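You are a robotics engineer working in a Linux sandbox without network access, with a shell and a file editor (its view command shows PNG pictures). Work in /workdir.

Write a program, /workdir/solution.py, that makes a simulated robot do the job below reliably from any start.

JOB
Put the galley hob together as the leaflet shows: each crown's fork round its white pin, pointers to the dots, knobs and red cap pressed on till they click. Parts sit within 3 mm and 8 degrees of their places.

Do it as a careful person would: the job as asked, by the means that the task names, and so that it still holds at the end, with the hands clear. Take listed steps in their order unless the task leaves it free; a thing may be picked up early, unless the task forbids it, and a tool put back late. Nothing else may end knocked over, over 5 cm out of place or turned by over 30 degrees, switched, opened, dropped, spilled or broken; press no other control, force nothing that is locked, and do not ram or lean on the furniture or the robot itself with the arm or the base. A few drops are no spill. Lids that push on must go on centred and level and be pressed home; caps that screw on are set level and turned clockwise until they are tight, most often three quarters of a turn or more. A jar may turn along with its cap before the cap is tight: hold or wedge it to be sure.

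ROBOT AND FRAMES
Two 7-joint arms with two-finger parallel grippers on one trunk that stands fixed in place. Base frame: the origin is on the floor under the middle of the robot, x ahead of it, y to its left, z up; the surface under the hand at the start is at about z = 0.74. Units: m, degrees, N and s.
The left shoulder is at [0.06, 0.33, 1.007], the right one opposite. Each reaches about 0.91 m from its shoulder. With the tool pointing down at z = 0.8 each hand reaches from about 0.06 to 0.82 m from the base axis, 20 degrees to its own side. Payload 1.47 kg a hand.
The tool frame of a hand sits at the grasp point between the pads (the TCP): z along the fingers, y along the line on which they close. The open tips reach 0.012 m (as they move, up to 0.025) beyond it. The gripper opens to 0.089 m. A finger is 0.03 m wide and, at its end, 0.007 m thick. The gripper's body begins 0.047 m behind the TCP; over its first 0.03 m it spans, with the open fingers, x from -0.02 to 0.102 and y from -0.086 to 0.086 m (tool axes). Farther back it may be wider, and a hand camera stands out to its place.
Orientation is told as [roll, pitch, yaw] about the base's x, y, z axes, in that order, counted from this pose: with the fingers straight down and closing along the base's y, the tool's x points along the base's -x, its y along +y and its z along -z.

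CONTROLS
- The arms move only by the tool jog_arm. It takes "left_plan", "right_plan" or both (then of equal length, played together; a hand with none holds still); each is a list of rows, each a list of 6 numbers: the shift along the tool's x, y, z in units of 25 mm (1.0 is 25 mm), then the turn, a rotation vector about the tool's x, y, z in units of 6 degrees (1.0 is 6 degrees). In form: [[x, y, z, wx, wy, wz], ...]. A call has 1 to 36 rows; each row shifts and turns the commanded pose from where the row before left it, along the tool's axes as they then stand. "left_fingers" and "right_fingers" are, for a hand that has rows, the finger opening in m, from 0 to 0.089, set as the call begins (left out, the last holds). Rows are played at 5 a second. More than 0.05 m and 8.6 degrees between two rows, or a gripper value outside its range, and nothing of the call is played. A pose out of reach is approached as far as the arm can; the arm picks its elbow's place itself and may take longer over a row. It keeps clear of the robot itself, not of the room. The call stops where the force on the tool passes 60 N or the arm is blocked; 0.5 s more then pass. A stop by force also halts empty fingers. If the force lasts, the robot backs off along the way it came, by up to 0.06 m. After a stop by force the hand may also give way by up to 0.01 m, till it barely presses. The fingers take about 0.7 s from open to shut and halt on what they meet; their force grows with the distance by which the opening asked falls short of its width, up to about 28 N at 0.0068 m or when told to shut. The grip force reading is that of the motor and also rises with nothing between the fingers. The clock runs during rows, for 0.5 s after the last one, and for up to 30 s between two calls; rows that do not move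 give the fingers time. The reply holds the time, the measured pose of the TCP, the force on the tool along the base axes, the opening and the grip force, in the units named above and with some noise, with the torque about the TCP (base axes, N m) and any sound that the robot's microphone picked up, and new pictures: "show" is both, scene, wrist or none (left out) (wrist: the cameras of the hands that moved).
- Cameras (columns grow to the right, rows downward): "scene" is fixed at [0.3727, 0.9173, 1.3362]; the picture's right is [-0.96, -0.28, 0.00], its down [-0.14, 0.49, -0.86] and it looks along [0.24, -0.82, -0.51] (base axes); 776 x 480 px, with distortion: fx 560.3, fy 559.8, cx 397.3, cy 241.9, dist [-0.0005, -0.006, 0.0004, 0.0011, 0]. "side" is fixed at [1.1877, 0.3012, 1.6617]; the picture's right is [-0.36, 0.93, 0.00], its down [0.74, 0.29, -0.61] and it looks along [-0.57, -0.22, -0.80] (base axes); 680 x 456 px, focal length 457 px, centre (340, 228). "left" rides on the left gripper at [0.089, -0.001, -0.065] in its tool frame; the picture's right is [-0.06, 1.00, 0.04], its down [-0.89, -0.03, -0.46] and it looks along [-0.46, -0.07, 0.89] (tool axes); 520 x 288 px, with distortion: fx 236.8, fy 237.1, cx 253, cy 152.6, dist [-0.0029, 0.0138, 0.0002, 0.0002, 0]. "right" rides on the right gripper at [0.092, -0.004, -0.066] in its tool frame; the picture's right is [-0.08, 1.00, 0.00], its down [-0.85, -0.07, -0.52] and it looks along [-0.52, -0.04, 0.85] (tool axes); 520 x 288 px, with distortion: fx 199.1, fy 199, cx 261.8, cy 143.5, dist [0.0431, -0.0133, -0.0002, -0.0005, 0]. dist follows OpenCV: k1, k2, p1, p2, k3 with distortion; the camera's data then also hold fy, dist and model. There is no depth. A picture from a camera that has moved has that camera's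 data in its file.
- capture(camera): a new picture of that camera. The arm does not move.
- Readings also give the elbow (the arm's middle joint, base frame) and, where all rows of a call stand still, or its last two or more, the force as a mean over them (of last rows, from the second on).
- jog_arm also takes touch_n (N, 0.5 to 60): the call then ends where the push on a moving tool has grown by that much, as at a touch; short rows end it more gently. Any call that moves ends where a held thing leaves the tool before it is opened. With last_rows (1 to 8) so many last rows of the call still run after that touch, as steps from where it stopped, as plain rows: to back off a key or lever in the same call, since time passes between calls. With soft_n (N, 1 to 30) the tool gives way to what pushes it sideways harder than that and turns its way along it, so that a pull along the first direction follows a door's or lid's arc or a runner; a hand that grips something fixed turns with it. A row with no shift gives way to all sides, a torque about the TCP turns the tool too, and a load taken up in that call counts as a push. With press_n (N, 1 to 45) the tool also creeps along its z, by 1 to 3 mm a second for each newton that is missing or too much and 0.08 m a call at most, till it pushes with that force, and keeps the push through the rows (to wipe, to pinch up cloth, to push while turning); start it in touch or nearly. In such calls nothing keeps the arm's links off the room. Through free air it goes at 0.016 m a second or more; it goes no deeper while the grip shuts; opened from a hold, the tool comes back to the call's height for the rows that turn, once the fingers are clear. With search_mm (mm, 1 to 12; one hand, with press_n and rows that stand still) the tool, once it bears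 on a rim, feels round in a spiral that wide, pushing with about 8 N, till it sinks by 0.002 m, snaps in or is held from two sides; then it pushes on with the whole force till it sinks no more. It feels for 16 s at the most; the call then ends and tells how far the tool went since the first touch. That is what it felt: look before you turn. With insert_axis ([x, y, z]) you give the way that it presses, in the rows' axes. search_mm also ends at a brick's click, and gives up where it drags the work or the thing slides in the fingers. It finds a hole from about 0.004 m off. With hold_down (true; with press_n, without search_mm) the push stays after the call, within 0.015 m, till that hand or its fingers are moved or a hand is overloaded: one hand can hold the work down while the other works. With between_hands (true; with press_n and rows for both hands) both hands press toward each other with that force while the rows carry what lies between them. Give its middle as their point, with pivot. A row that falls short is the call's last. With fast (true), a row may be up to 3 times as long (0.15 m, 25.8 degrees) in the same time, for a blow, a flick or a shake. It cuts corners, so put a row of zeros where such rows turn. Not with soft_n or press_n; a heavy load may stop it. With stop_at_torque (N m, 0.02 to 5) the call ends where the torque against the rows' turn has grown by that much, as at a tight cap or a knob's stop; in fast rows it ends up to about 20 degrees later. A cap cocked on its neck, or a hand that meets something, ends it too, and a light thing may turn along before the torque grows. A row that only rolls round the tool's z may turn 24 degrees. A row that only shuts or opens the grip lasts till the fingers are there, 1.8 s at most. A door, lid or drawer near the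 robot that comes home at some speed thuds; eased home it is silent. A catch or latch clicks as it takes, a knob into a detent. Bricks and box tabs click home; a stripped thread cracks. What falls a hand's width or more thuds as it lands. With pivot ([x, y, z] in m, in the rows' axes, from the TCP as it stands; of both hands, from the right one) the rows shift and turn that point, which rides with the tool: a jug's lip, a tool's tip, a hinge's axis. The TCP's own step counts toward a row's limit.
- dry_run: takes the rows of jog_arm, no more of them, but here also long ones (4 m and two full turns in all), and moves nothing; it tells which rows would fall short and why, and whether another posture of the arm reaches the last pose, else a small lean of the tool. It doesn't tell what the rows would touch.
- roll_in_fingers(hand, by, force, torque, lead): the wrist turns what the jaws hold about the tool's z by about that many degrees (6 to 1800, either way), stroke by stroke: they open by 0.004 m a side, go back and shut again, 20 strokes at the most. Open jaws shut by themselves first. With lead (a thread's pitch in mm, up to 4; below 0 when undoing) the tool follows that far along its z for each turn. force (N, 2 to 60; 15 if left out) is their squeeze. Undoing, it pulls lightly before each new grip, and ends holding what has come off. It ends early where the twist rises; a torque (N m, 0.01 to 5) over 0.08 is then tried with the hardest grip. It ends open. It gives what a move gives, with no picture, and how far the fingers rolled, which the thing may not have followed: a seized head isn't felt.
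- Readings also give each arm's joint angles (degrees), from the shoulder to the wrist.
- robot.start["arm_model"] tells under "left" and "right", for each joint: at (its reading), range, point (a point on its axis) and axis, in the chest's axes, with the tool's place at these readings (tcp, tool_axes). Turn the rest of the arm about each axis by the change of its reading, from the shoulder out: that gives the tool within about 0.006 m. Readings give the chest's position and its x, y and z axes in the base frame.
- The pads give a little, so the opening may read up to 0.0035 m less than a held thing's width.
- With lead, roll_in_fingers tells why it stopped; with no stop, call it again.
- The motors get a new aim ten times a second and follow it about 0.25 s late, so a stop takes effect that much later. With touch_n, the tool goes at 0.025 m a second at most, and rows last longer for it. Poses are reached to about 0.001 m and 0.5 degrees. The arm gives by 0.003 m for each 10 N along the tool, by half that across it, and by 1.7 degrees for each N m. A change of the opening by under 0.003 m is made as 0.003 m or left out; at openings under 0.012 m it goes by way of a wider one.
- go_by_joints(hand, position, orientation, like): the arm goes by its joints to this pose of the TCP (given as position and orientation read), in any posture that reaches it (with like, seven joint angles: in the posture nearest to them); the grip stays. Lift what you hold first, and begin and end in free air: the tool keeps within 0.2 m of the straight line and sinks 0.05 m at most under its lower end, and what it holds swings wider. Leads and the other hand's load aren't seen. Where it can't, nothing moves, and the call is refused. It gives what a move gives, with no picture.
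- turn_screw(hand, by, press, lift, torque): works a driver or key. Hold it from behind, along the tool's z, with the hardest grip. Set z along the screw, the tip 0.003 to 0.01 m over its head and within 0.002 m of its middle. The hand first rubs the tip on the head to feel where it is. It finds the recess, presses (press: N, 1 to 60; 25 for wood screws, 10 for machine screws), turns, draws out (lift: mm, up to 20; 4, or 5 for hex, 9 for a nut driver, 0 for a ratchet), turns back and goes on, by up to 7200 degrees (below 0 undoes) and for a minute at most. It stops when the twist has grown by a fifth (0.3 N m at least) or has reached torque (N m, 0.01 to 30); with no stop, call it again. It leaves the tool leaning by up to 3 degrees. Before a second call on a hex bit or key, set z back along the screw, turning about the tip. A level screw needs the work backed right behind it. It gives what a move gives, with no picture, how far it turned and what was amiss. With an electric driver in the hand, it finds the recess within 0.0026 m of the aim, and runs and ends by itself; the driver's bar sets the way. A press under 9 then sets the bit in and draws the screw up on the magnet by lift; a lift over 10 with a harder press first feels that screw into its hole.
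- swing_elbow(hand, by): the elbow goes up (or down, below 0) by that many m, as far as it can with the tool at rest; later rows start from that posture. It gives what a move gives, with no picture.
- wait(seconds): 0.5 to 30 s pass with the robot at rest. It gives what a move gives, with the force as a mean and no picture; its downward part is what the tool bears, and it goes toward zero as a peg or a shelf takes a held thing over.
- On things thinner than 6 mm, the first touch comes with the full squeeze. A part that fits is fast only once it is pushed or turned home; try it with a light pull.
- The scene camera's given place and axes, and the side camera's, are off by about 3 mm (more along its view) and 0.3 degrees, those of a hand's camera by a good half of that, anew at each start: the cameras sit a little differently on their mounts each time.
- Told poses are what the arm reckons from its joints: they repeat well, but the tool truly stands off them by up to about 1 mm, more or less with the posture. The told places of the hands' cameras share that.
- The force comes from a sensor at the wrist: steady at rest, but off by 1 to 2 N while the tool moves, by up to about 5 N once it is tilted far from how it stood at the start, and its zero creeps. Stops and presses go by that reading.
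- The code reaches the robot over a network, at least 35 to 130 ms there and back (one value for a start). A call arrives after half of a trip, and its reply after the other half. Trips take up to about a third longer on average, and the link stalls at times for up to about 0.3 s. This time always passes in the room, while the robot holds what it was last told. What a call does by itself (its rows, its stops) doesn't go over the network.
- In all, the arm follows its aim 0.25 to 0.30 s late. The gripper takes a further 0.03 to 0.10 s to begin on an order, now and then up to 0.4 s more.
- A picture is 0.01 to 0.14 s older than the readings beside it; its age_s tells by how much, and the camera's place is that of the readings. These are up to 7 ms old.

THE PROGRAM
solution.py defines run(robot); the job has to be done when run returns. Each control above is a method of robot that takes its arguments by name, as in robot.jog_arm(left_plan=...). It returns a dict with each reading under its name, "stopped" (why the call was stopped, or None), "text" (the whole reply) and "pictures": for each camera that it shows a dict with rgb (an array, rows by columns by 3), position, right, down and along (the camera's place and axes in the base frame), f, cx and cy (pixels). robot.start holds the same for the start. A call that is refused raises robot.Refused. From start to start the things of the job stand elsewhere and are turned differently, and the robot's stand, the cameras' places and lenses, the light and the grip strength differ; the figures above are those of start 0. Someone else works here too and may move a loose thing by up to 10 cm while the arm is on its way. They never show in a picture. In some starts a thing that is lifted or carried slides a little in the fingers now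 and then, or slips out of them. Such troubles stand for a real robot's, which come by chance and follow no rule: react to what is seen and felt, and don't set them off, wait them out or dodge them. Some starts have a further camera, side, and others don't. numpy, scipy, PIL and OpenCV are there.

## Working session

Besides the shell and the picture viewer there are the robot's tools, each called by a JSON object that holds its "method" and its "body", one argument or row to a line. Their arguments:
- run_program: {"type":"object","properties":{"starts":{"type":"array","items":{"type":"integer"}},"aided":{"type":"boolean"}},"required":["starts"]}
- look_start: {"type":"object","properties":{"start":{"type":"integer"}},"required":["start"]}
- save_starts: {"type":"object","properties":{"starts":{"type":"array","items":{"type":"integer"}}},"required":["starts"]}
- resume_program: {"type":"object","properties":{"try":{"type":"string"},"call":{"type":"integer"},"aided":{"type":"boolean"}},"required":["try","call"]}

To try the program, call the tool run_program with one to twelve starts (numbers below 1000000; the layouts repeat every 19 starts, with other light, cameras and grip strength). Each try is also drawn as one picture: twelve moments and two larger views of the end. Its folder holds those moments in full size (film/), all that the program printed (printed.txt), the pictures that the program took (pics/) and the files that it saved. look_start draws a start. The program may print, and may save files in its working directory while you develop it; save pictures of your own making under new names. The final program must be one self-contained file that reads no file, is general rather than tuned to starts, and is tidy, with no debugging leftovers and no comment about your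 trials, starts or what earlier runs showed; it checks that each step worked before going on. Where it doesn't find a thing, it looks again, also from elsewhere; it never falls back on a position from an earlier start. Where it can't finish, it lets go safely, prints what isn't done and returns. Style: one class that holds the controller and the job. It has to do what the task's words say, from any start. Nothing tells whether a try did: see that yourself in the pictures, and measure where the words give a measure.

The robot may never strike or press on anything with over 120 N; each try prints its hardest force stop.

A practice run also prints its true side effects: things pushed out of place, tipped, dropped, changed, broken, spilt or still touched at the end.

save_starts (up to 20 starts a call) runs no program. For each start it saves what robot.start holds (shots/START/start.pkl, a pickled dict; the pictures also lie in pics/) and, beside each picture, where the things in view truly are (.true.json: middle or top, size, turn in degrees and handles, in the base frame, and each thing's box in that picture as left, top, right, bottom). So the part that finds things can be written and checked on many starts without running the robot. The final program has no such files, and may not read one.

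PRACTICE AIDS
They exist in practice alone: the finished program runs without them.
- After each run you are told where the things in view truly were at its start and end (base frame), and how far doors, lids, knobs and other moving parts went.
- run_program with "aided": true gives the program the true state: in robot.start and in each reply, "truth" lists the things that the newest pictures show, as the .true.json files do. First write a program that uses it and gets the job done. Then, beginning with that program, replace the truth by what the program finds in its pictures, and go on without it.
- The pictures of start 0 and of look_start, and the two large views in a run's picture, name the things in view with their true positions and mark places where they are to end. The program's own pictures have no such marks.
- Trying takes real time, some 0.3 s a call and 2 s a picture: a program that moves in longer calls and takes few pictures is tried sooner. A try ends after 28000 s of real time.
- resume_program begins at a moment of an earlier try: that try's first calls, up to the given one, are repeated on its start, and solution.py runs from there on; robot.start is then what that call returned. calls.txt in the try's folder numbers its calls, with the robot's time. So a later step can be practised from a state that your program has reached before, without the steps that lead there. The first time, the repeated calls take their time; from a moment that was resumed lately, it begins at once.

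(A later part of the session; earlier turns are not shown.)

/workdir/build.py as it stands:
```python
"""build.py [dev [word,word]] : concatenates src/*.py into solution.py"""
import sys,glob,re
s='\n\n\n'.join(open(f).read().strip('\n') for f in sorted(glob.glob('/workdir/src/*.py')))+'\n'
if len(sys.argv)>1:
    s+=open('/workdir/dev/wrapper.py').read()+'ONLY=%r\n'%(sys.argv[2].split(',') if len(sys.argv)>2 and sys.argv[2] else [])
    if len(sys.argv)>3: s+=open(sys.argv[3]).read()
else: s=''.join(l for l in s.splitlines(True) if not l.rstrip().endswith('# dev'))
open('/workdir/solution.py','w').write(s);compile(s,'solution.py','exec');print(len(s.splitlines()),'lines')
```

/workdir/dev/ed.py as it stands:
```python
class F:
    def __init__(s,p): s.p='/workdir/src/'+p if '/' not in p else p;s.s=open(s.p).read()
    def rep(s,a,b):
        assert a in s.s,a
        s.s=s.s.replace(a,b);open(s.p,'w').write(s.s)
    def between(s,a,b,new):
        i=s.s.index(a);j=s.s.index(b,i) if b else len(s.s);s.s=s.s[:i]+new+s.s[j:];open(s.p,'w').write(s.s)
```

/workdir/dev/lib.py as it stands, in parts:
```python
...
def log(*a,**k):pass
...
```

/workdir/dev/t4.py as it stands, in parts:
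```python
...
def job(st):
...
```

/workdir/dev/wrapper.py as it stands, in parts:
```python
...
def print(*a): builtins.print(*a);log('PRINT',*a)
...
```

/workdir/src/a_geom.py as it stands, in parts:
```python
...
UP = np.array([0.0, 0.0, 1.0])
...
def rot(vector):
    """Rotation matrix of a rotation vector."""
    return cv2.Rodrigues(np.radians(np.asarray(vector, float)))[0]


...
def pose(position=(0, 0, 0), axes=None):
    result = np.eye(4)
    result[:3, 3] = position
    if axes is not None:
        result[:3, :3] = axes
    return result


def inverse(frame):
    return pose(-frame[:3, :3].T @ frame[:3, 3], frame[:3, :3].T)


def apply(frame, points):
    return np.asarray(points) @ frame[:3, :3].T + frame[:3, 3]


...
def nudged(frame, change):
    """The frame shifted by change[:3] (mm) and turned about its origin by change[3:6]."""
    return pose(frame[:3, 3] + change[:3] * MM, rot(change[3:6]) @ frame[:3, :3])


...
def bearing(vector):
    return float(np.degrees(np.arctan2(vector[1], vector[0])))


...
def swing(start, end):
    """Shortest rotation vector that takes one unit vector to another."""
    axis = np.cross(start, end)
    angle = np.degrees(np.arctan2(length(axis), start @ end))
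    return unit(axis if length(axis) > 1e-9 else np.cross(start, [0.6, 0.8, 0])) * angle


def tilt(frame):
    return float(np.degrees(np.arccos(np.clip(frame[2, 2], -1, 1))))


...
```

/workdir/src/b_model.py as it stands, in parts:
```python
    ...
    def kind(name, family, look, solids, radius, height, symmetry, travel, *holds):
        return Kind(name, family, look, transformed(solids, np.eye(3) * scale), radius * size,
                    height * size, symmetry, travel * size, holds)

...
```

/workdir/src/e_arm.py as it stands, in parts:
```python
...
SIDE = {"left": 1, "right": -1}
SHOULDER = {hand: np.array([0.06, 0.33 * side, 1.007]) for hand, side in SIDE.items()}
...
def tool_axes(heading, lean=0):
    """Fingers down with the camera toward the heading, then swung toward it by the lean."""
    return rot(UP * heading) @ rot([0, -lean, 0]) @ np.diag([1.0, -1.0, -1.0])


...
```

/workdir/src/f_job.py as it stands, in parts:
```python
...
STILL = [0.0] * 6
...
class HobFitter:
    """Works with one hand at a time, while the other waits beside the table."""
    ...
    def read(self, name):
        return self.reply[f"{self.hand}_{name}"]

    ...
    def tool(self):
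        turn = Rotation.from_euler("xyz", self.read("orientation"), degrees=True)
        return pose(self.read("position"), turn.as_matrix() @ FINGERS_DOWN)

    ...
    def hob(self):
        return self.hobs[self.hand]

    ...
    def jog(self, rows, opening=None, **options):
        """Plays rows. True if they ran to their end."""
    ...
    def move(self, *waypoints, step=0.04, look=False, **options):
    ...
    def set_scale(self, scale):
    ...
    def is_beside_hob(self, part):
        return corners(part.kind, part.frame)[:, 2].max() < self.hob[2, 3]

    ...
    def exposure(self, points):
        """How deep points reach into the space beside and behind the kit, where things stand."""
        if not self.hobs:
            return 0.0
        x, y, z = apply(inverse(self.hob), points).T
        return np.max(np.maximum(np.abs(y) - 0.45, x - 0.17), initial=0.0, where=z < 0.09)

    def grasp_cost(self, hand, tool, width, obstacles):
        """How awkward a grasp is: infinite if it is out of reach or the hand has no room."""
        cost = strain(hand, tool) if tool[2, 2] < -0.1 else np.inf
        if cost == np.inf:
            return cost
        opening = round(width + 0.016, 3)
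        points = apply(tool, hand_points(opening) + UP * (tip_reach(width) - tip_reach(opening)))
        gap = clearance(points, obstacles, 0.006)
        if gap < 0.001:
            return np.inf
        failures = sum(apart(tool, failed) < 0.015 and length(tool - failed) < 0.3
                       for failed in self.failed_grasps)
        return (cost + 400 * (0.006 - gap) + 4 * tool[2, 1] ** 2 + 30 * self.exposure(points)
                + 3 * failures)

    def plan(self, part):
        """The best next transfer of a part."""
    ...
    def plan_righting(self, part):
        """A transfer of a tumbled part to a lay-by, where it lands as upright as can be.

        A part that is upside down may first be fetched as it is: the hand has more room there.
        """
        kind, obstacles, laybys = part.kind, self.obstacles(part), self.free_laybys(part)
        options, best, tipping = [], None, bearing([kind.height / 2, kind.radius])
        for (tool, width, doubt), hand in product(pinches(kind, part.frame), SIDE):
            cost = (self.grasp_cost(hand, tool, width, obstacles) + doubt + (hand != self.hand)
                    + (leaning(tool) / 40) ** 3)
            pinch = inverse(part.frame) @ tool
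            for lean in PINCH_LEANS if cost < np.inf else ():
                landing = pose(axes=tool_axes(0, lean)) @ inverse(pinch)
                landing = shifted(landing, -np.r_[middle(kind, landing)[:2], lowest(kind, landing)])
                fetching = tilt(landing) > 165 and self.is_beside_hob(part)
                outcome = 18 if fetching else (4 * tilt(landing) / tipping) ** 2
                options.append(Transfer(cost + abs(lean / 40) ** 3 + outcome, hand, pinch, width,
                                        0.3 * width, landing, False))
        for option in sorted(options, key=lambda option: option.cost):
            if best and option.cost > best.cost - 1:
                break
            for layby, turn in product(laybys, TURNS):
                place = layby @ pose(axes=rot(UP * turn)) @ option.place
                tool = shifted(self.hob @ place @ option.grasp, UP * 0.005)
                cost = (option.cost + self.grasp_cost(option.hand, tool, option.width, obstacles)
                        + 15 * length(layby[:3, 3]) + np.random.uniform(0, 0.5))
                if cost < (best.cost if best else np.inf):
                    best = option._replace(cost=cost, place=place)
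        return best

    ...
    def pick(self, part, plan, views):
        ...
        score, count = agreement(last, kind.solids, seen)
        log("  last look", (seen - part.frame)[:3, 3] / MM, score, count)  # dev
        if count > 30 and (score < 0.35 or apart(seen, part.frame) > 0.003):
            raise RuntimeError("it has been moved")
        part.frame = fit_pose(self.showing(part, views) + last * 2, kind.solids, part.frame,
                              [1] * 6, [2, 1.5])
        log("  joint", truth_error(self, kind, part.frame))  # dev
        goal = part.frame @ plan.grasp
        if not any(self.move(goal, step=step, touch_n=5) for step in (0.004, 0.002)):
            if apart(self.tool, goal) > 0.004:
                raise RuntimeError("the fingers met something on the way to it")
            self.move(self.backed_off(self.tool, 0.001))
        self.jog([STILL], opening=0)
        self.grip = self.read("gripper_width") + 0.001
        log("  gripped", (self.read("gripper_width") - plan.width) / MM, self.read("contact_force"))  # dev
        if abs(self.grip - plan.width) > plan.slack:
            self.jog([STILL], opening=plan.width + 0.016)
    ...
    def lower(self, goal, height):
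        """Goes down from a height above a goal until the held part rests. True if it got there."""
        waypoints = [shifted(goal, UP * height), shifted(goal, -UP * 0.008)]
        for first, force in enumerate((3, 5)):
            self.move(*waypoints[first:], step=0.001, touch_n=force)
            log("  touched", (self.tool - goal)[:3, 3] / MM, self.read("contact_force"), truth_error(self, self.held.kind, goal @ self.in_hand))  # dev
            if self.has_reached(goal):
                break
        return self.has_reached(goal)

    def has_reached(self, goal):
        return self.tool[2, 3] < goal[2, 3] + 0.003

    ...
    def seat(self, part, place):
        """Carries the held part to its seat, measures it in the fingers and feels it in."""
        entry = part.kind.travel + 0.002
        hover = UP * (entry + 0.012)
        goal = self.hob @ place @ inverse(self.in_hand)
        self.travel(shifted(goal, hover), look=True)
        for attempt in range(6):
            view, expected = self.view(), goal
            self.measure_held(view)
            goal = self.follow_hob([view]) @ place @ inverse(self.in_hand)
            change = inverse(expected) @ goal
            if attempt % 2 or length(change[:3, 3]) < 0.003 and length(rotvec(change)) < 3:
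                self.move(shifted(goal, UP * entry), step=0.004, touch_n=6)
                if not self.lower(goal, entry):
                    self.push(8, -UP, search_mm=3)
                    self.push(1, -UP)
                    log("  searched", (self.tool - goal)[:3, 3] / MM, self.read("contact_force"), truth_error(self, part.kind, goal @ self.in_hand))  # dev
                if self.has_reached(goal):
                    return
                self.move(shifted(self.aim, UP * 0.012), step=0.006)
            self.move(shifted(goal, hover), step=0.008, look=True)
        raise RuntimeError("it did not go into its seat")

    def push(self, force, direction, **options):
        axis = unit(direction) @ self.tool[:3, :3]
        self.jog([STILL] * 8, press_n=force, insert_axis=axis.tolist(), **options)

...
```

```bash
cd /workdir && cat > /tmp/e.py <<'EOF'
exec(open('/workdir/dev/ed.py').read())
f=F('f_job.py')
f.between("                if not self.lower(goal, entry):","                    log(\"  searched",'''                self.lower(goal, entry)
                for feeling in ({}, {"search_mm": 3}):
                    if self.has_reached(goal):
                        return
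                    self.push(8, -UP, **feeling)
                    self.push(1, -UP)
''')
f.rep('log("  searched",','log("  searched", feeling,')
f.rep(''' rests. True if it got there."""''',''' rests."""''')
f.rep('''                break
        return self.has_reached(goal)
''','''                break
''')
f.rep("if not any(self.move(goal, step=step, touch_n=5) for step in (0.004, 0.002)):","if not self.move(goal, step=0.004, touch_n=5):")
f.rep('''        return (cost + 400 * (0.006 - gap) + 4 * tool[2, 1] ** 2 + 30 * self.exposure(points)
                + 3 * failures)''','''        return (cost + 400 * (0.006 - gap) + 4 * tool[2, 1] ** 2 + 3 * failures
                + (self.exposure(points) / 0.03) ** 2)''')
f.rep('''                fetching = tilt(landing) > 165 and self.is_beside_hob(part)
                outcome = 18 if fetching else (4 * tilt(landing) / tipping) ** 2
''','''                outcome = (4 * tilt(landing) / tipping) ** 2
                if abs(tilt(landing) - tilt(part.frame)) < 3 and self.is_beside_hob(part):
                    outcome = min(outcome, 18)
''')
f.rep("A part that is upside down may first be fetched as it is: the hand has more room there.","It may first be fetched onto the hob as it lies, since the hand has more room there.")
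EOF
python3 /tmp/e.py; python3 dev/t4.py "" "range(19)"; python3 dev/t8.py "red cap:90,left knob:129" 8
```

```text
0 r* 91/7/54 4.4 | l -14/16/40 3.1 | r* 40/0/56 3.9 | l -140/24/42 5.1 | l 74/0/49 1.6 | r 82/0/49 1.5 | l -73/0/11 0.3 | r -64/0/11 0.9 | r 1/0/18 0.0 5s
1 r* 97/0/56 3.3 | l -6/7/42 1.4 | r* 86/8/58 4.3 | l -87/16/43 2.3 | l -114/0/51 1.8 | r 3/16/51 3.4 | l -37/0/12 0.3 | l 7/0/12 0.0 | l -142/0/18 1.7 5s
2 r* 1/0/55 3.3 | l* 40/0/42 3.7 | r* 96/0/57 3.7 | l -50/24/43 3.7 | l -76/0/51 1.2 | r 98/0/51 1.6 | l -34/0/12 0.3 | r 130/0/12 0.7 | r 5/0/18 0.0 7s
3 r 3/7/52 1.2 | r 43/16/39 1.5 | r 52/16/53 1.3 | l* -81/0/40 3.5 | l -12/16/47 4.1 | r 82/0/47 1.6 | l -47/0/11 0.3 | r 150/0/11 1.3 | r -101/0/17 0.0 4s
4 r* 84/0/51 3.9 | l* 45/0/38 3.6 | r 55/24/53 2.9 | l* -59/0/39 4.3 | l -64/7/47 2.1 | r 81/0/47 1.6 | l -136/0/11 0.8 | r 35/0/11 0.3 | r 71/0/17 0.3 6s
5 r* -67/0/57 6.6 | r 131/0/43 0.3 | r 77/16/59 2.7 | l* -93/0/44 3.6 | l -95/7/53 2.7 | r 91/0/53 1.5 | l -42/0/12 0.3 | r -29/0/12 0.3 | r 71/0/19 0.4 5s
6 l -32/7/53 0.4 | l 38/8/40 0.4 | r* 92/0/55 4.7 | l -73/7/41 1.0 | l 83/0/48 1.3 | r 91/7/48 2.3 | l -37/0/11 0.3 | r 135/0/11 0.3 | r -11/7/17 1.6 4s
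7 r* -49/0/57 3.6 | l* 35/0/43 3.5 | r 61/16/59 2.4 | l* -79/0/44 3.6 | l -84/0/52 1.2 | r 95/0/52 1.5 | l -39/0/12 0.3 | r -18/7/12 6.8 | r 6/0/19 0.0 7s
8 r -22/16/51 3.2 | r 46/24/38 3.0 | r 82/24/53 3.2 | l* -93/0/39 3.8 | l -97/0/47 2.1 | r 83/0/47 1.6 | l -43/0/11 0.3 | r -136/0/11 0.6 | r -4/0/17 0.0 4s
9 r* 100/7/56 3.9 | l 49/7/42 2.8 | r* 84/0/58 5.2 | l -23/7/44 1.2 | l -83/0/52 1.2 | r 6/16/52 3.2 | l -33/0/12 0.3 | l 26/0/12 0.0 | l 11/7/19 1.1 5s
10 r -42/16/55 2.5 | r 43/16/41 1.6 | r 98/16/57 2.3 | l* -96/0/43 3.4 | l 3/24/51 4.4 | r 78/0/51 1.5 | l -47/0/12 0.4 | r 54/0/12 0.3 | r 89/7/18 0.3 3s
11 r* -32/0/54 3.7 | r 31/7/40 1.1 | r* 48/0/56 3.7 | l 82/32/42 4.0 | l -58/7/49 2.0 | r 95/0/49 1.8 | l -37/0/11 0.3 | r 89/7/11 1.6 | r 86/0/18 0.0 6s
12 no truth
13 l -38/7/52 1.0 | l -105/7/39 1.7 | r* 80/0/54 3.9 | l -89/16/40 2.2 | l 84/0/48 1.3 | r 97/0/48 2.0 | l -43/0/11 0.3 | l 51/0/11 0.0 | r 80/0/17 2.0 4s
14 l -42/7/57 1.8 | l 41/0/42 0.3 | r* 103/7/59 4.1 | l 7/0/44 0.3 | l -100/0/52 1.5 | l -80/16/52 3.5 | l* -100/7/12 4.2 | l -108/0/12 0.0 | l 101/7/19 2.3 5s
15 l -48/24/54 3.0 | l 22/16/40 2.8 | r* 89/0/56 4.3 | l -107/24/42 3.4 | l -85/0/49 1.2 | r 86/0/49 2.2 | l -38/0/11 0.3 | r 2/0/11 1.1 | r 93/0/18 1.6 4s
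16 r* 132/0/52 3.8 | l* 38/0/39 3.9 | r -72/32/54 3.8 | l -57/24/40 2.9 | l -101/0/48 1.3 | r 86/0/48 1.7 | l -74/0/11 0.3 | r 129/0/11 0.4 | r 59/0/17 0.0 5s
17 l 35/7/59 0.6 | l* 113/7/56 9.1 | r* 78/0/61 3.6 | l 78/24/46 2.8 | l -86/0/54 1.1 | r 96/7/54 3.0 | l 178/7/12 1.7 | l -31/0/12 0.0 | r 63/0/20 0.4 4s
18 r* 49/7/53 4.8 | l 20/16/40 3.0 | r* 59/0/55 3.4 | l -59/16/41 2.0 | l -77/0/49 1.2 | r 99/0/49 1.5 | l -40/0/11 0.3 | r 64/0/11 0.3 | r 87/0/18 1.5 5s
red cap:90 (0,-18) NONE | (-3,36) l19>50 t31,r! | (-10,-16) r50>19 t32,r! | (-14,-21) l10>60 t31,l! | (7,0) NONE | (3,24) l10>50 t36,l! | (-7,38) l59>19 t36,l! | (0,31) l40>20 t30,l! 12s
left knob:129 (0,-18) r19>79 t29,l! | (-3,36) l19>70 t39,r! | (-10,-16) l50>39 t39,r! | (-1,-32) l40>50 t39,l*,l! | (7,0) NONE | (3,24) l50>50 t29,r! | (-7,38) l30>50 t49,l! | (0,31) l0>0 t129,l39>50 t39,l! 10s
```

```bash
cd /workdir && cat > dev/t9.py <<'EOF'
# planner on mixed layouts
import os;os.environ['OMP_NUM_THREADS']=os.environ['OPENBLAS_NUM_THREADS']='1'
import sys;A=sys.argv;sys.argv=A[:1]
exec(open('/workdir/dev/t4.py').read())
from multiprocessing import Pool
S=[s for s in range(19) if s!=12];J={s:job(s) for s in S}
def make(i):
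    r=np.random.default_rng(i);a,b=J[r.choice(S)],J[r.choice(S)]
    j=HobFitter(SimpleNamespace(start={}));j.hobs=dict.fromkeys(SIDE,nudged(a.hob,r.normal(0,1,6)*[10,25,5,0,0,2]));j.set_scale(b.scale)
    for p,q in zip(j.parts,b.parts):
        p.frame=j.hob@inverse(b.hob)@q.frame@pose(axes=rot(UP*(r.normal(0,4) if p.kind.family=='support' else r.uniform(0,360))))
    return j
def one(i):
    j=make(i);out=[]
    for p in j.parts:
        o=[];at=p.frame[:2,3].round(2);worst=0
        for n in range(4):
            try:b=j.plan(p)
            except RuntimeError:o.append('NONE');break
            j.hand=b.hand;p.frame=j.hob@b.place;o.append('%s%.0f'%(b.hand[0],b.cost));worst=max(worst,b.cost)
            p.frame=pose([*p.frame[:2,3],j.hob[2,3]],rot(swing(p.frame[:3,2],UP))@p.frame[:3,:3])
            if b.final:break
        if len(o)>2 or 'NONE' in o or worst>10:out.append((i,p.label,at.tolist(),j.hob[:2,3].round(2).tolist(),o))
        p.frame=j.hob@p.seat
    return out
if len(A)>1:
  print(np.array([[*j.hob[:3,3],bearing(j.hob[:3,0]),j.scale] for j in J.values()]).T.round(2))
  for o in Pool(2).map(one,range(int(A[1])),1):
    for x in o:print(*x)
EOF
timeout 575 python3 dev/t9.py 130
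```

```text
[[ 0.69  0.69  0.68  0.68  0.68  0.7   0.66  0.68  0.69  0.67  0.7   0.7   0.68  0.65  0.69  0.69  0.7   0.67]
 [ 0.03  0.13  0.02 -0.12 -0.02 -0.1   0.13 -0.04 -0.06  0.14 -0.15  0.01  0.08  0.29  0.07  0.03  0.08  0.04]
 [ 0.79  0.78  0.79  0.79  0.78  0.79  0.79  0.78  0.79  0.79  0.79  0.78  0.79  0.8   0.79  0.79  0.8   0.78]
 [-5.    3.    6.   -7.   -5.   -2.    3.    1.   -3.    7.   -7.    3.   -3.    7.    2.    3.    3.    0.  ]
 [ 0.97  1.01  1.    0.93  0.92  1.04  0.96  1.03  0.92  1.02  1.    0.97  0.94  1.02  0.97  0.94  1.07  0.96]]
```

```bash
cd /workdir && cat > dev/drop2.py <<'EOF'

_travel=HobFitter.travel;_n={};_tumbled=set();_rng=np.random.default_rng()
def _droptravel(self,goal,*a,**k):
    p=self.held
    if p and tilt(p.frame)>60:_tumbled.add(p.label)
    if p and p.kind.family!='crown' and p.label not in _tumbled and _n.get(p.label,0)<3:
        _n[p.label]=_n.get(p.label,0)+1
        at=apply(self.hob,[-.05,_rng.uniform(-.05,.05),.075+_rng.uniform(0,.02)])
        _travel(self,pose(at,tool_axes(bearing(at-SHOULDER[self.hand])+_rng.uniform(-50,50),35)))
        log('DROP',p.label,inverse(self.hob)@self.tool@self.in_hand)
        self.jog([STILL],self.grip+0.006);self.jog([STILL],0)
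    return _travel(self,goal,*a,**k)
HobFitter.travel=_droptravel
_fit=HobFitter.fit_part
HobFitter.fit_part=lambda self,part:_fit(self,part) or True
HobFitter.inspect=lambda self:[setattr(HobFitter,'fit_part',lambda s,p:True)]
EOF
python3 build.py dev crown,cap,knob dev/drop2.py
```

```text
1611 lines
```

{"method": "run_program", "body": {
  "starts": [1,2,4,17,33],
  "aided": true
}}

```text
start 1: the program ran to its end; ended at 1559 s after 451 calls; force stops 0; side effects: none; picture: runs/016_start1/film.png
truly, at the start (base frame, m): large burner crown middle [0.658, -0.291, 0.749], turned 23.0 degrees; large burner cap middle [0.553, -0.311, 0.739], turned -19.0 degrees; pan support middle [0.767, -0.16, 0.762], turned 94.0 degrees; small burner crown middle [0.607, 0.384, 0.749], turned -67.0 degrees; small burner cap middle [0.554, 0.562, 0.742], turned 108.0 degrees; pan support middle [0.764, 0.501, 0.759], turned -24.0 degrees; control knob middle [0.501, 0.075, 0.744], turned -83.0 degrees; control knob middle [0.545, 0.431, 0.75], turned -127.0 degrees; igniter cap middle [0.522, -0.107, 0.74], turned 173.0 degrees; hob pan middle [0.692, 0.134, 0.772], turned -87.0 degrees; hob kit board middle [0.68, 0.133, 0.735], turned -87.0 degrees
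truly, at the end (base frame, m): large burner crown middle [0.714, 0.233, 0.793], turned -87.0 degrees; large burner cap middle [0.72, 0.234, 0.806], turned 67.0 degrees; pan support middle [0.767, -0.16, 0.762], turned 94.0 degrees; small burner crown middle [0.725, 0.036, 0.793], turned -87.0 degrees; small burner cap middle [0.73, 0.037, 0.806], turned 78.0 degrees; pan support middle [0.764, 0.501, 0.759], turned -24.0 degrees; control knob middle [0.596, 0.03, 0.795], turned -87.0 degrees; control knob middle [0.586, 0.227, 0.795], turned -87.0 degrees; igniter cap middle [0.591, 0.128, 0.791], turned 160.0 degrees
large crown: it slipped out of the fingers
large cap: it slipped out of the fingers
large cap: it slipped out of the fingers
large cap: it slipped out of the fingers
large cap: it slipped out of the fingers
small cap: it slipped out of the fingers
small cap: it slipped out of the fingers
small cap: it slipped out of the fingers
small cap: the fingers met something on the way to it
left knob: it slipped out of the fingers
left knob: it slipped out of the fingers
right knob: it slipped out of the fingers
right knob: it slipped out of the fingers
red cap: it slipped out of the fingers
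Not fitted: left pan support, right pan support
calls 450 views 233 clock 1558.8 real 1417 cpu 212

start 2: the program ran to its end; ended at 1789 s after 514 calls; force stops 0; side effects: none; picture: runs/016_start2/film.png
truly, at the start (base frame, m): large burner crown middle [0.626, -0.24, 0.758], turned -104.0 degrees; large burner cap middle [0.694, -0.409, 0.753], turned -9.0 degrees; pan support middle [0.783, -0.299, 0.771], turned -82.0 degrees; small burner crown middle [0.57, 0.267, 0.758], turned -64.0 degrees; small burner cap middle [0.506, 0.413, 0.754], turned 115.0 degrees; pan support middle [0.724, 0.376, 0.771], turned 104.0 degrees; control knob middle [0.587, -0.389, 0.758], turned 40.0 degrees; control knob middle [0.501, 0.31, 0.758], turned -124.0 degrees; igniter cap middle [0.523, -0.158, 0.754], turned -114.0 degrees; hob pan middle [0.675, 0.022, 0.78], turned -84.0 degrees; hob kit board middle [0.662, 0.021, 0.744], turned -84.0 degrees
truly, at the end (base frame, m): large burner crown middle [0.684, 0.126, 0.801], turned -83.0 degrees; large burner cap middle [0.69, 0.128, 0.814], turned -99.0 degrees; pan support middle [0.78, -0.296, 0.771], turned -82.0 degrees; small burner crown middle [0.707, -0.07, 0.801], turned -83.0 degrees; small burner cap middle [0.712, -0.068, 0.814], turned -89.0 degrees; pan support middle [0.721, 0.379, 0.771], turned 104.0 degrees; control knob middle [0.579, -0.084, 0.804], turned -83.0 degrees; control knob middle [0.556, 0.111, 0.804], turned -83.0 degrees; igniter cap middle [0.568, 0.013, 0.8], turned 117.0 degrees
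large cap: it slipped out of the fingers
large cap: it slipped out of the fingers
large cap: it slipped out of the fingers
small cap: it slipped out of the fingers
small cap: it slipped out of the fingers
left knob: it has been moved
left knob: it slipped out of the fingers
left knob: it slipped out of the fingers
left knob: it slipped out of the fingers
right knob: it slipped out of the fingers
red cap: it slipped out of the fingers
Not fitted: left pan support, right pan support
calls 514 views 243 clock 1789.3 real 1807 cpu 235

start 4: the program ran to its end; ended at 1654 s after 477 calls; force stops 0; side effects: none; picture: runs/016_start4/film.png
truly, at the start (base frame, m): large burner crown middle [0.492, -0.418, 0.756], turned 10.0 degrees; large burner cap middle [0.582, -0.382, 0.752], turned -5.0 degrees; pan support middle [0.736, -0.347, 0.767], turned -99.0 degrees; small burner crown middle [0.627, 0.244, 0.756], turned -75.0 degrees; small burner cap middle [0.672, 0.396, 0.752], turned -59.0 degrees; pan support middle [0.797, 0.357, 0.765], turned -64.0 degrees; control knob middle [0.517, -0.318, 0.756], turned -55.0 degrees; control knob middle [0.602, 0.379, 0.756], turned 134.0 degrees; igniter cap middle [0.596, -0.444, 0.753], turned -4.0 degrees; hob pan middle [0.683, -0.02, 0.776], turned -95.0 degrees; hob kit board middle [0.671, -0.019, 0.742], turned -95.0 degrees
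truly, at the end (base frame, m): large burner crown middle [0.716, 0.068, 0.796], turned -95.0 degrees; large burner cap middle [0.72, 0.067, 0.808], turned -13.0 degrees; pan support middle [0.736, -0.347, 0.767], turned -99.0 degrees; small burner crown middle [0.701, -0.112, 0.796], turned -94.0 degrees; small burner cap middle [0.706, -0.112, 0.808], turned 168.0 degrees; pan support middle [0.797, 0.357, 0.765], turned -64.0 degrees; control knob middle [0.583, -0.103, 0.798], turned -95.0 degrees; control knob middle [0.598, 0.078, 0.798], turned -94.0 degrees; igniter cap middle [0.591, -0.012, 0.794], turned -106.0 degrees; light bulb box middle [0.677, -0.587, 0.799], turned 145.0 degrees
large cap: it slipped out of the fingers
large cap: it slipped out of the fingers
large cap: it slipped out of the fingers
small cap: it slipped out of the fingers
small cap: it slipped out of the fingers
small cap: it slipped out of the fingers
left knob: it slipped out of the fingers
right knob: it slipped out of the fingers
right knob: it slipped out of the fingers
right knob: it slipped out of the fingers
red cap: it slipped out of the fingers
Not fitted: left pan support, right pan support
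calls 477 views 230 clock 1653.6 real 1516 cpu 194

start 17: the program ran to its end; ended at 1414 s after 407 calls; force stops 0; side effects: none; picture: runs/016_start17/film.png
truly, at the start (base frame, m): large burner crown middle [0.512, 0.025, 0.761], turned -25.0 degrees; large burner cap middle [0.652, -0.275, 0.76], turned 3.0 degrees; pan support middle [0.789, -0.215, 0.778], turned 96.0 degrees; small burner crown middle [0.612, 0.321, 0.764], turned -67.0 degrees; small burner cap middle [0.611, 0.426, 0.76], turned 3.0 degrees; pan support middle [0.751, 0.404, 0.778], turned 4.0 degrees; control knob middle [0.519, -0.094, 0.762], turned -121.0 degrees; control knob middle [0.576, 0.472, 0.765], turned 88.0 degrees; igniter cap middle [0.687, -0.317, 0.761], turned -42.0 degrees; wood stain tin middle [0.642, -0.495, 0.805], turned -63.0 degrees; hob pan middle [0.703, 0.08, 0.788], turned -87.0 degrees; hob kit board middle [0.69, 0.079, 0.749], turned -87.0 degrees
truly, at the end (base frame, m): large burner crown middle [0.726, 0.186, 0.81], turned -87.0 degrees; large burner cap middle [0.732, 0.187, 0.824], turned 127.0 degrees; pan support middle [0.789, -0.215, 0.778], turned 96.0 degrees; small burner crown middle [0.738, -0.023, 0.81], turned -86.0 degrees; small burner cap middle [0.744, -0.023, 0.824], turned 140.0 degrees; pan support middle [0.751, 0.403, 0.778], turned 4.0 degrees; control knob middle [0.602, -0.031, 0.813], turned -87.0 degrees; control knob middle [0.59, 0.178, 0.813], turned -86.0 degrees; igniter cap middle [0.596, 0.074, 0.809], turned -161.0 degrees; wood stain tin middle [0.642, -0.495, 0.805], turned -63.0 degrees
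large cap: it slipped out of the fingers
large cap: it slipped out of the fingers
large cap: it slipped out of the fingers
small cap: it slipped out of the fingers
left knob: it slipped out of the fingers
left knob: it slipped out of the fingers
left knob: it slipped out of the fingers
right knob: it slipped out of the fingers
right knob: it slipped out of the fingers
right knob: it slipped out of the fingers
red cap: it has been moved
red cap: it slipped out of the fingers
Not fitted: left pan support, right pan support
calls 407 views 213 clock 1414.2 real 1312 cpu 184

start 33: the program ran to its end; ended at 1468 s after 426 calls; force stops 0; side effects: none; picture: runs/016_start33/film.png
truly, at the start (base frame, m): large burner crown middle [0.608, 0.032, 0.767], turned -103.0 degrees; large burner cap middle [0.677, -0.151, 0.757], turned -122.0 degrees; pan support middle [0.758, -0.004, 0.78], turned 100.0 degrees; small burner crown middle [0.442, 0.348, 0.762], turned -20.0 degrees; small burner cap middle [0.541, 0.629, 0.763], turned 7.0 degrees; pan support middle [0.692, 0.654, 0.777], turned -10.0 degrees; control knob middle [0.487, 0.141, 0.766], turned 162.0 degrees; control knob middle [0.495, 0.67, 0.767], turned -10.0 degrees; igniter cap middle [0.589, -0.151, 0.758], turned -177.0 degrees; light bulb box middle [0.599, -0.305, 0.808], turned 115.0 degrees
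truly, at the end (base frame, m): large burner crown middle [0.67, 0.39, 0.811], turned -83.0 degrees; large burner cap middle [0.676, 0.391, 0.824], turned 77.0 degrees; pan support middle [0.759, -0.004, 0.78], turned 100.0 degrees; small burner crown middle [0.694, 0.191, 0.811], turned -83.0 degrees; small burner cap middle [0.699, 0.191, 0.824], turned 34.0 degrees; pan support middle [0.692, 0.654, 0.777], turned -10.0 degrees; control knob middle [0.564, 0.175, 0.813], turned -83.0 degrees; control knob middle [0.54, 0.374, 0.813], turned -83.0 degrees; igniter cap middle [0.552, 0.275, 0.809], turned -60.0 degrees; light bulb box middle [0.599, -0.305, 0.808], turned 115.0 degrees
large cap: it slipped out of the fingers
large cap: it slipped out of the fingers
large cap: it slipped out of the fingers
small cap: it slipped out of the fingers
small cap: it slipped out of the fingers
small cap: it slipped out of the fingers
left knob: it slipped out of the fingers
left knob: it slipped out of the fingers
left knob: it slipped out of the fingers
right knob: it slipped out of the fingers
right knob: it slipped out of the fingers
right knob: it slipped out of the fingers
Not fitted: left pan support, right pan support
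calls 426 views 214 clock 1467.8 real 1375 cpu 219
```

```bash
cd /workdir && ls && ls runs 2>/dev/null | tail -20; cat lg.sh ctx.sh build.py
```

```text
build.py
ctx.sh
dev
lg.sh
mont.py
pics
runs
shots
solution.py
src
start0
truth.py
v
014_start0
014_start11
014_start3
014_start33
014_start5
015_start100
015_start101
015_start102
015_start103
015_start104
015_start105
015_start106
015_start107
015_start108
015_start109
016_start1
016_start17
016_start2
016_start33
016_start4
#!/bin/bash
# lg.sh run pattern
grep -E "$2" runs/$1/log.txt | sed -e 's/stopped in row .* the force on the tool changed by as much.*/TOUCH/' -e 's/{"[a-z]* joints allow[^}]*}//' -e 's/est-true/et/' | cut -c1-${3:-200}
#!/bin/bash
# ctx.sh run pattern before after [nth] [extra exclusion]
grep -vE "^ +view|^match|go_by${6:+|$6}" runs/$1/log.txt > /tmp/ctx.txt
n=$(grep -nE "$2" /tmp/ctx.txt | sed -n "${5:-1}p" | cut -d: -f1)
[ -n "$n" ] && sed -n "$((n-$3)),$((n+$4))p" /tmp/ctx.txt | sed -e 's/stopped in row//' -e 's/est-true/et/' -e 's/ jog_arm//' -e 's/^ *//' -e '/^move\|^stop/s/ \[[^[]*\] \[[^[]*\]$//' | cut -c1-170
"""build.py [dev [word,word]] : concatenates src/*.py into solution.py"""
import sys,glob,re
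s='\n\n\n'.join(open(f).read().strip('\n') for f in sorted(glob.glob('/workdir/src/*.py')))+'\n'
if len(sys.argv)>1:
    s+=open('/workdir/dev/wrapper.py').read()+'ONLY=%r\n'%(sys.argv[2].split(',') if len(sys.argv)>2 and sys.argv[2] else [])
    if len(sys.argv)>3: s+=open(sys.argv[3]).read()
else: s=''.join(l for l in s.splitlines(True) if not l.rstrip().endswith('# dev'))
open('/workdir/solution.py','w').write(s);compile(s,'solution.py','exec');print(len(s.splitlines()),'lines')
```

```bash
cd /workdir; for s in 1 2 4 17 33; do echo == $s; ./lg.sh 016_start$s "measured" 170 | grep -E "cap" | tail -14; done
```

```text
== 1
  measured small cap left <0.8176 0.1579 0.7827 b13.5 t0.0> 0.76 et [-0.40 -0.13 2.32] tilt 0/3
  measured small cap left <0.6195 0.1110 0.7804 b128.8 t1.2> 0.71 et [-0.61 0.11 0.02] tilt 1/0
  measured small cap left <0.7090 0.1179 0.7957 b13.0 t179.5> 0.86 et [-0.11 -0.11 0.04] tilt 179/180
  measured small cap left <0.7089 0.1180 0.7956 b-32.4 t179.9> 0.86 et [-0.16 -0.04 -0.03] tilt 180/180
  measured small cap left <0.7091 0.1179 0.7960 b-51.1 t179.4> 0.87 et [0.08 -0.08 0.36] tilt 179/180
  measured small cap left <0.7090 0.1179 0.7957 b-29.0 t179.4> 0.85 et [-0.07 -0.05 0.05] tilt 179/180
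  measured small cap left <0.5854 0.0630 0.7883 b85.7 t45.7> 0.39 et [3.79 5.51 5.67] tilt 46/0
  measured small cap left <0.5814 0.0632 0.7803 b11.4 t0.8> 0.71 et [-0.51 0.20 -0.09] tilt 1/0
  measured small cap left <0.7287 0.0366 0.7989 b-159.7 t0.0> 0.76 et [-0.30 -0.39 0.52] tilt 0/0
  measured red cap left <0.5212 -0.1064 0.7321 b175.8 t0.8> 0.86 et [-0.93 0.65 0.18] tilt 1/0
  measured red cap left <0.6791 0.1384 0.7898 b122.4 t90.0> 0.81 et [-0.54 0.57 0.78] tilt 90/90
  measured red cap left <0.6792 0.1384 0.7898 b122.3 t90.4> 0.81 et [-0.47 0.61 0.78] tilt 90/90
  measured red cap left <0.6900 0.1336 0.7805 b46.6 t0.0> 0.87 et [-0.95 0.63 0.55] tilt 0/0
  measured red cap left <0.5908 0.1286 0.7836 b176.9 t0.0> 0.88 et [-0.23 0.61 0.71] tilt 0/0
== 2
  measured small cap right <0.5637 0.0382 0.7873 b37.6 t2.4> 0.70 et [-0.03 -0.64 -1.05] tilt 2/0
  measured small cap right <0.6808 -0.0476 0.7875 b50.3 t2.4> 0.69 et [0.02 -0.40 -0.90] tilt 2/0
  measured small cap right <0.7192 -0.0725 0.8062 b-65.3 t3.0> 0.65 et [0.36 -0.83 -0.19] tilt 3/0
  measured small cap right <0.7194 -0.0729 0.8061 b149.4 t0.7> 0.67 et [0.34 -0.84 -0.26] tilt 1/0
  measured red cap left <0.5196 -0.1560 0.7465 b166.4 t0.8> 0.80 et [-0.48 -0.01 0.57] tilt 1/0
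  measured red cap left <0.6934 -0.0166 0.7988 b50.4 t89.7> 0.68 et [0.52 -0.44 0.87] tilt 90/90
  measured red cap left <0.7035 -0.0046 0.7986 b50.0 t90.1> 0.70 et [0.36 -0.75 0.62] tilt 90/90
  measured red cap left <0.6822 0.0168 0.8060 b-143.4 t178.8> 0.80 et [0.35 -0.07 0.93] tilt 179/180
  measured red cap left <0.6821 0.0168 0.8053 b-171.2 t179.2> 0.82 et [0.23 -0.14 0.25] tilt 179/180
  measured red cap left <0.5591 0.0445 0.7981 b-111.2 t90.4> 0.72 et [0.02 -1.06 -0.00] tilt 90/90
  measured red cap left <0.5591 0.0445 0.7981 b-110.7 t90.0> 0.72 et [-0.07 -0.99 0.08] tilt 90/90
  measured red cap left <0.6755 0.0227 0.7889 b-146.0 t3.4> 0.80 et [0.15 -0.56 -0.07] tilt 3/0
  measured red cap left <0.5680 0.0132 0.7933 b147.0 t1.2> 0.82 et [0.83 -0.72 0.37] tilt 1/0
  measured red cap left <0.5684 0.0131 0.7919 b168.9 t2.6> 0.79 et [0.06 0.13 -0.09] tilt 3/0
== 4
  measured small cap left <0.6284 0.0482 0.7979 b-61.0 t176.6> 0.81 et [0.18 0.59 -0.13] tilt 177/180
  measured small cap left <0.6283 0.0486 0.7984 b-73.8 t179.1> 0.80 et [0.27 0.70 0.34] tilt 179/180
  measured small cap left <0.5803 -0.0601 0.8145 b-15.5 t78.0> 0.23 et [14.9 15.0 25.0] tilt 78/0
  measured small cap right <0.5718 -0.0768 0.7835 b41.7 t2.0> 0.76 et [-0.04 0.32 -0.49] tilt 2/0
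  measured small cap right <0.7055 -0.1121 0.8002 b13.7 t3.4> 0.71 et [-0.10 -0.01 -0.83] tilt 3/0
  measured red cap right <0.5963 -0.4438 0.7445 b-125.9 t0.8> 0.83 et [0.25 0.14 -1.10] tilt 1/0
  measured red cap right <0.6193 -0.0136 0.7919 b-143.2 t88.8> 0.80 et [-0.65 -0.02 -0.94] tilt 89/90
  measured red cap right <0.6196 -0.0136 0.7923 b36.6 t91.0> 0.87 et [-0.36 -0.02 -0.80] tilt 91/90
  measured red cap left <0.6198 -0.0135 0.7931 b35.5 t90.0> 0.83 et [-0.18 0.23 0.06] tilt 90/90
  measured red cap left <0.6198 -0.0133 0.7932 b35.4 t90.4> 0.78 et [-0.21 0.37 0.12] tilt 90/90
  measured red cap left <0.6831 -0.0213 0.7846 b-85.6 t0.0> 0.79 et [0.11 0.74 1.02] tilt 0/0
  measured red cap right <0.6828 -0.0215 0.7834 b-30.0 t0.3> 0.92 et [-0.14 0.52 -0.21] tilt 0/0
  measured red cap right <0.5903 -0.0120 0.7880 b-61.0 t1.9> 0.93 et [0.40 -0.17 -0.67] tilt 2/0
  measured red cap right <0.5907 -0.0122 0.7863 b-87.8 t0.0> 0.92 et [-0.27 -0.20 -0.30] tilt 0/0
== 17
  measured small cap left <0.7149 0.0776 0.8147 b-134.3 t179.1> 0.88 et [-0.00 -0.29 1.54] tilt 179/180
  measured small cap left <0.7150 0.0778 0.8135 b43.2 t179.7> 0.82 et [-0.04 -0.24 0.34] tilt 180/180
  measured small cap left <0.5848 0.1200 0.8228 b-0.3 t84.0> 0.27 et [13.9 14.0 18.6] tilt 84/0
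  measured small cap left <0.5789 0.1064 0.7967 b104.1 t0.0> 0.68 et [-0.05 0.45 -0.21] tilt 0/0
  measured small cap right <0.5791 0.1065 0.7975 b146.6 t0.0> 0.60 et [0.13 0.46 0.59] tilt 0/0
  measured small cap right <0.5796 0.1064 0.7978 b151.8 t1.8> 0.62 et [0.33 0.49 0.88] tilt 2/0
  measured small cap right <0.7424 -0.0233 0.8167 b160.3 t0.0> 0.63 et [-0.58 -0.30 0.81] tilt 0/0
  measured small cap right <0.7428 -0.0232 0.8178 b175.4 t0.0> 0.67 et [-0.25 -0.18 1.97] tilt 0/0
  measured red cap right <0.6877 -0.3173 0.7525 b-146.9 t0.6> 0.90 et [-0.37 -0.39 0.08] tilt 1/0
  measured red cap right <0.6926 -0.2412 0.7527 b-152.2 t0.0> 0.87 et [0.61 -0.22 0.24] tilt 0/0
  measured red cap left <0.7240 0.0940 0.8071 b137.1 t89.1> 0.79 et [-0.24 0.84 0.25] tilt 89/90
  measured red cap left <0.7115 0.1052 0.8069 b-42.2 t89.4> 0.86 et [-0.12 0.47 -0.04] tilt 89/90
  measured red cap left <0.7115 0.0772 0.7980 b-132.1 t1.0> 0.91 et [-0.57 0.08 0.53] tilt 1/0
  measured red cap left <0.5954 0.0733 0.8007 b121.4 t0.8> 0.89 et [-0.63 -0.56 0.21] tilt 1/0
== 33
  measured large cap left <0.6757 0.3910 0.8158 b99.8 t0.7> 0.75 et [-0.36 0.12 -0.37] tilt 1/0
  measured small cap left <0.5411 0.6291 0.7549 b104.1 t0.0> 0.81 et [0.11 0.09 -0.33] tilt 0/0
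  measured small cap left <0.6410 0.2961 0.7978 b90.2 t0.0> 0.69 et [0.00 0.08 -0.38] tilt 0/0
  measured small cap left <0.6231 0.1953 0.7979 b119.1 t0.0> 0.68 et [0.10 0.29 -0.27] tilt 0/0
  measured small cap left <0.6042 0.3695 0.8133 b25.3 t178.0> 0.79 et [0.96 0.36 -0.43] tilt 178/180
  measured small cap left <0.6038 0.3694 0.8134 b45.2 t179.5> 0.83 et [0.74 0.38 -0.39] tilt 180/180
  measured small cap left <0.5476 0.2115 0.7972 b25.4 t2.7> 0.70 et [-0.05 -0.31 -1.06] tilt 3/0
  measured small cap left <0.6995 0.1911 0.8161 b135.8 t2.0> 0.70 et [0.27 0.31 -0.13] tilt 2/0
  measured red cap left <0.5894 -0.1422 0.7591 b92.5 t93.0> 0.88 et [0.71 0.65 0.69] tilt 93/90
  measured red cap left <0.5893 -0.1423 0.7587 b93.0 t91.4> 0.88 et [0.70 0.55 0.47] tilt 91/90
  measured red cap right <0.5889 -0.1422 0.7589 b-86.7 t89.5> 0.80 et [0.35 0.62 0.93] tilt 89/90
  measured red cap right <0.5889 -0.1421 0.7588 b93.4 t90.5> 0.80 et [0.39 0.70 0.75] tilt 90/90
  measured red cap left <0.5611 0.2328 0.7982 b98.6 t1.2> 0.92 et [0.08 -0.03 0.39] tilt 1/0
  measured red cap left <0.5520 0.2748 0.8012 b5.5 t2.2> 0.89 et [0.36 -0.18 0.40] tilt 2/0
```

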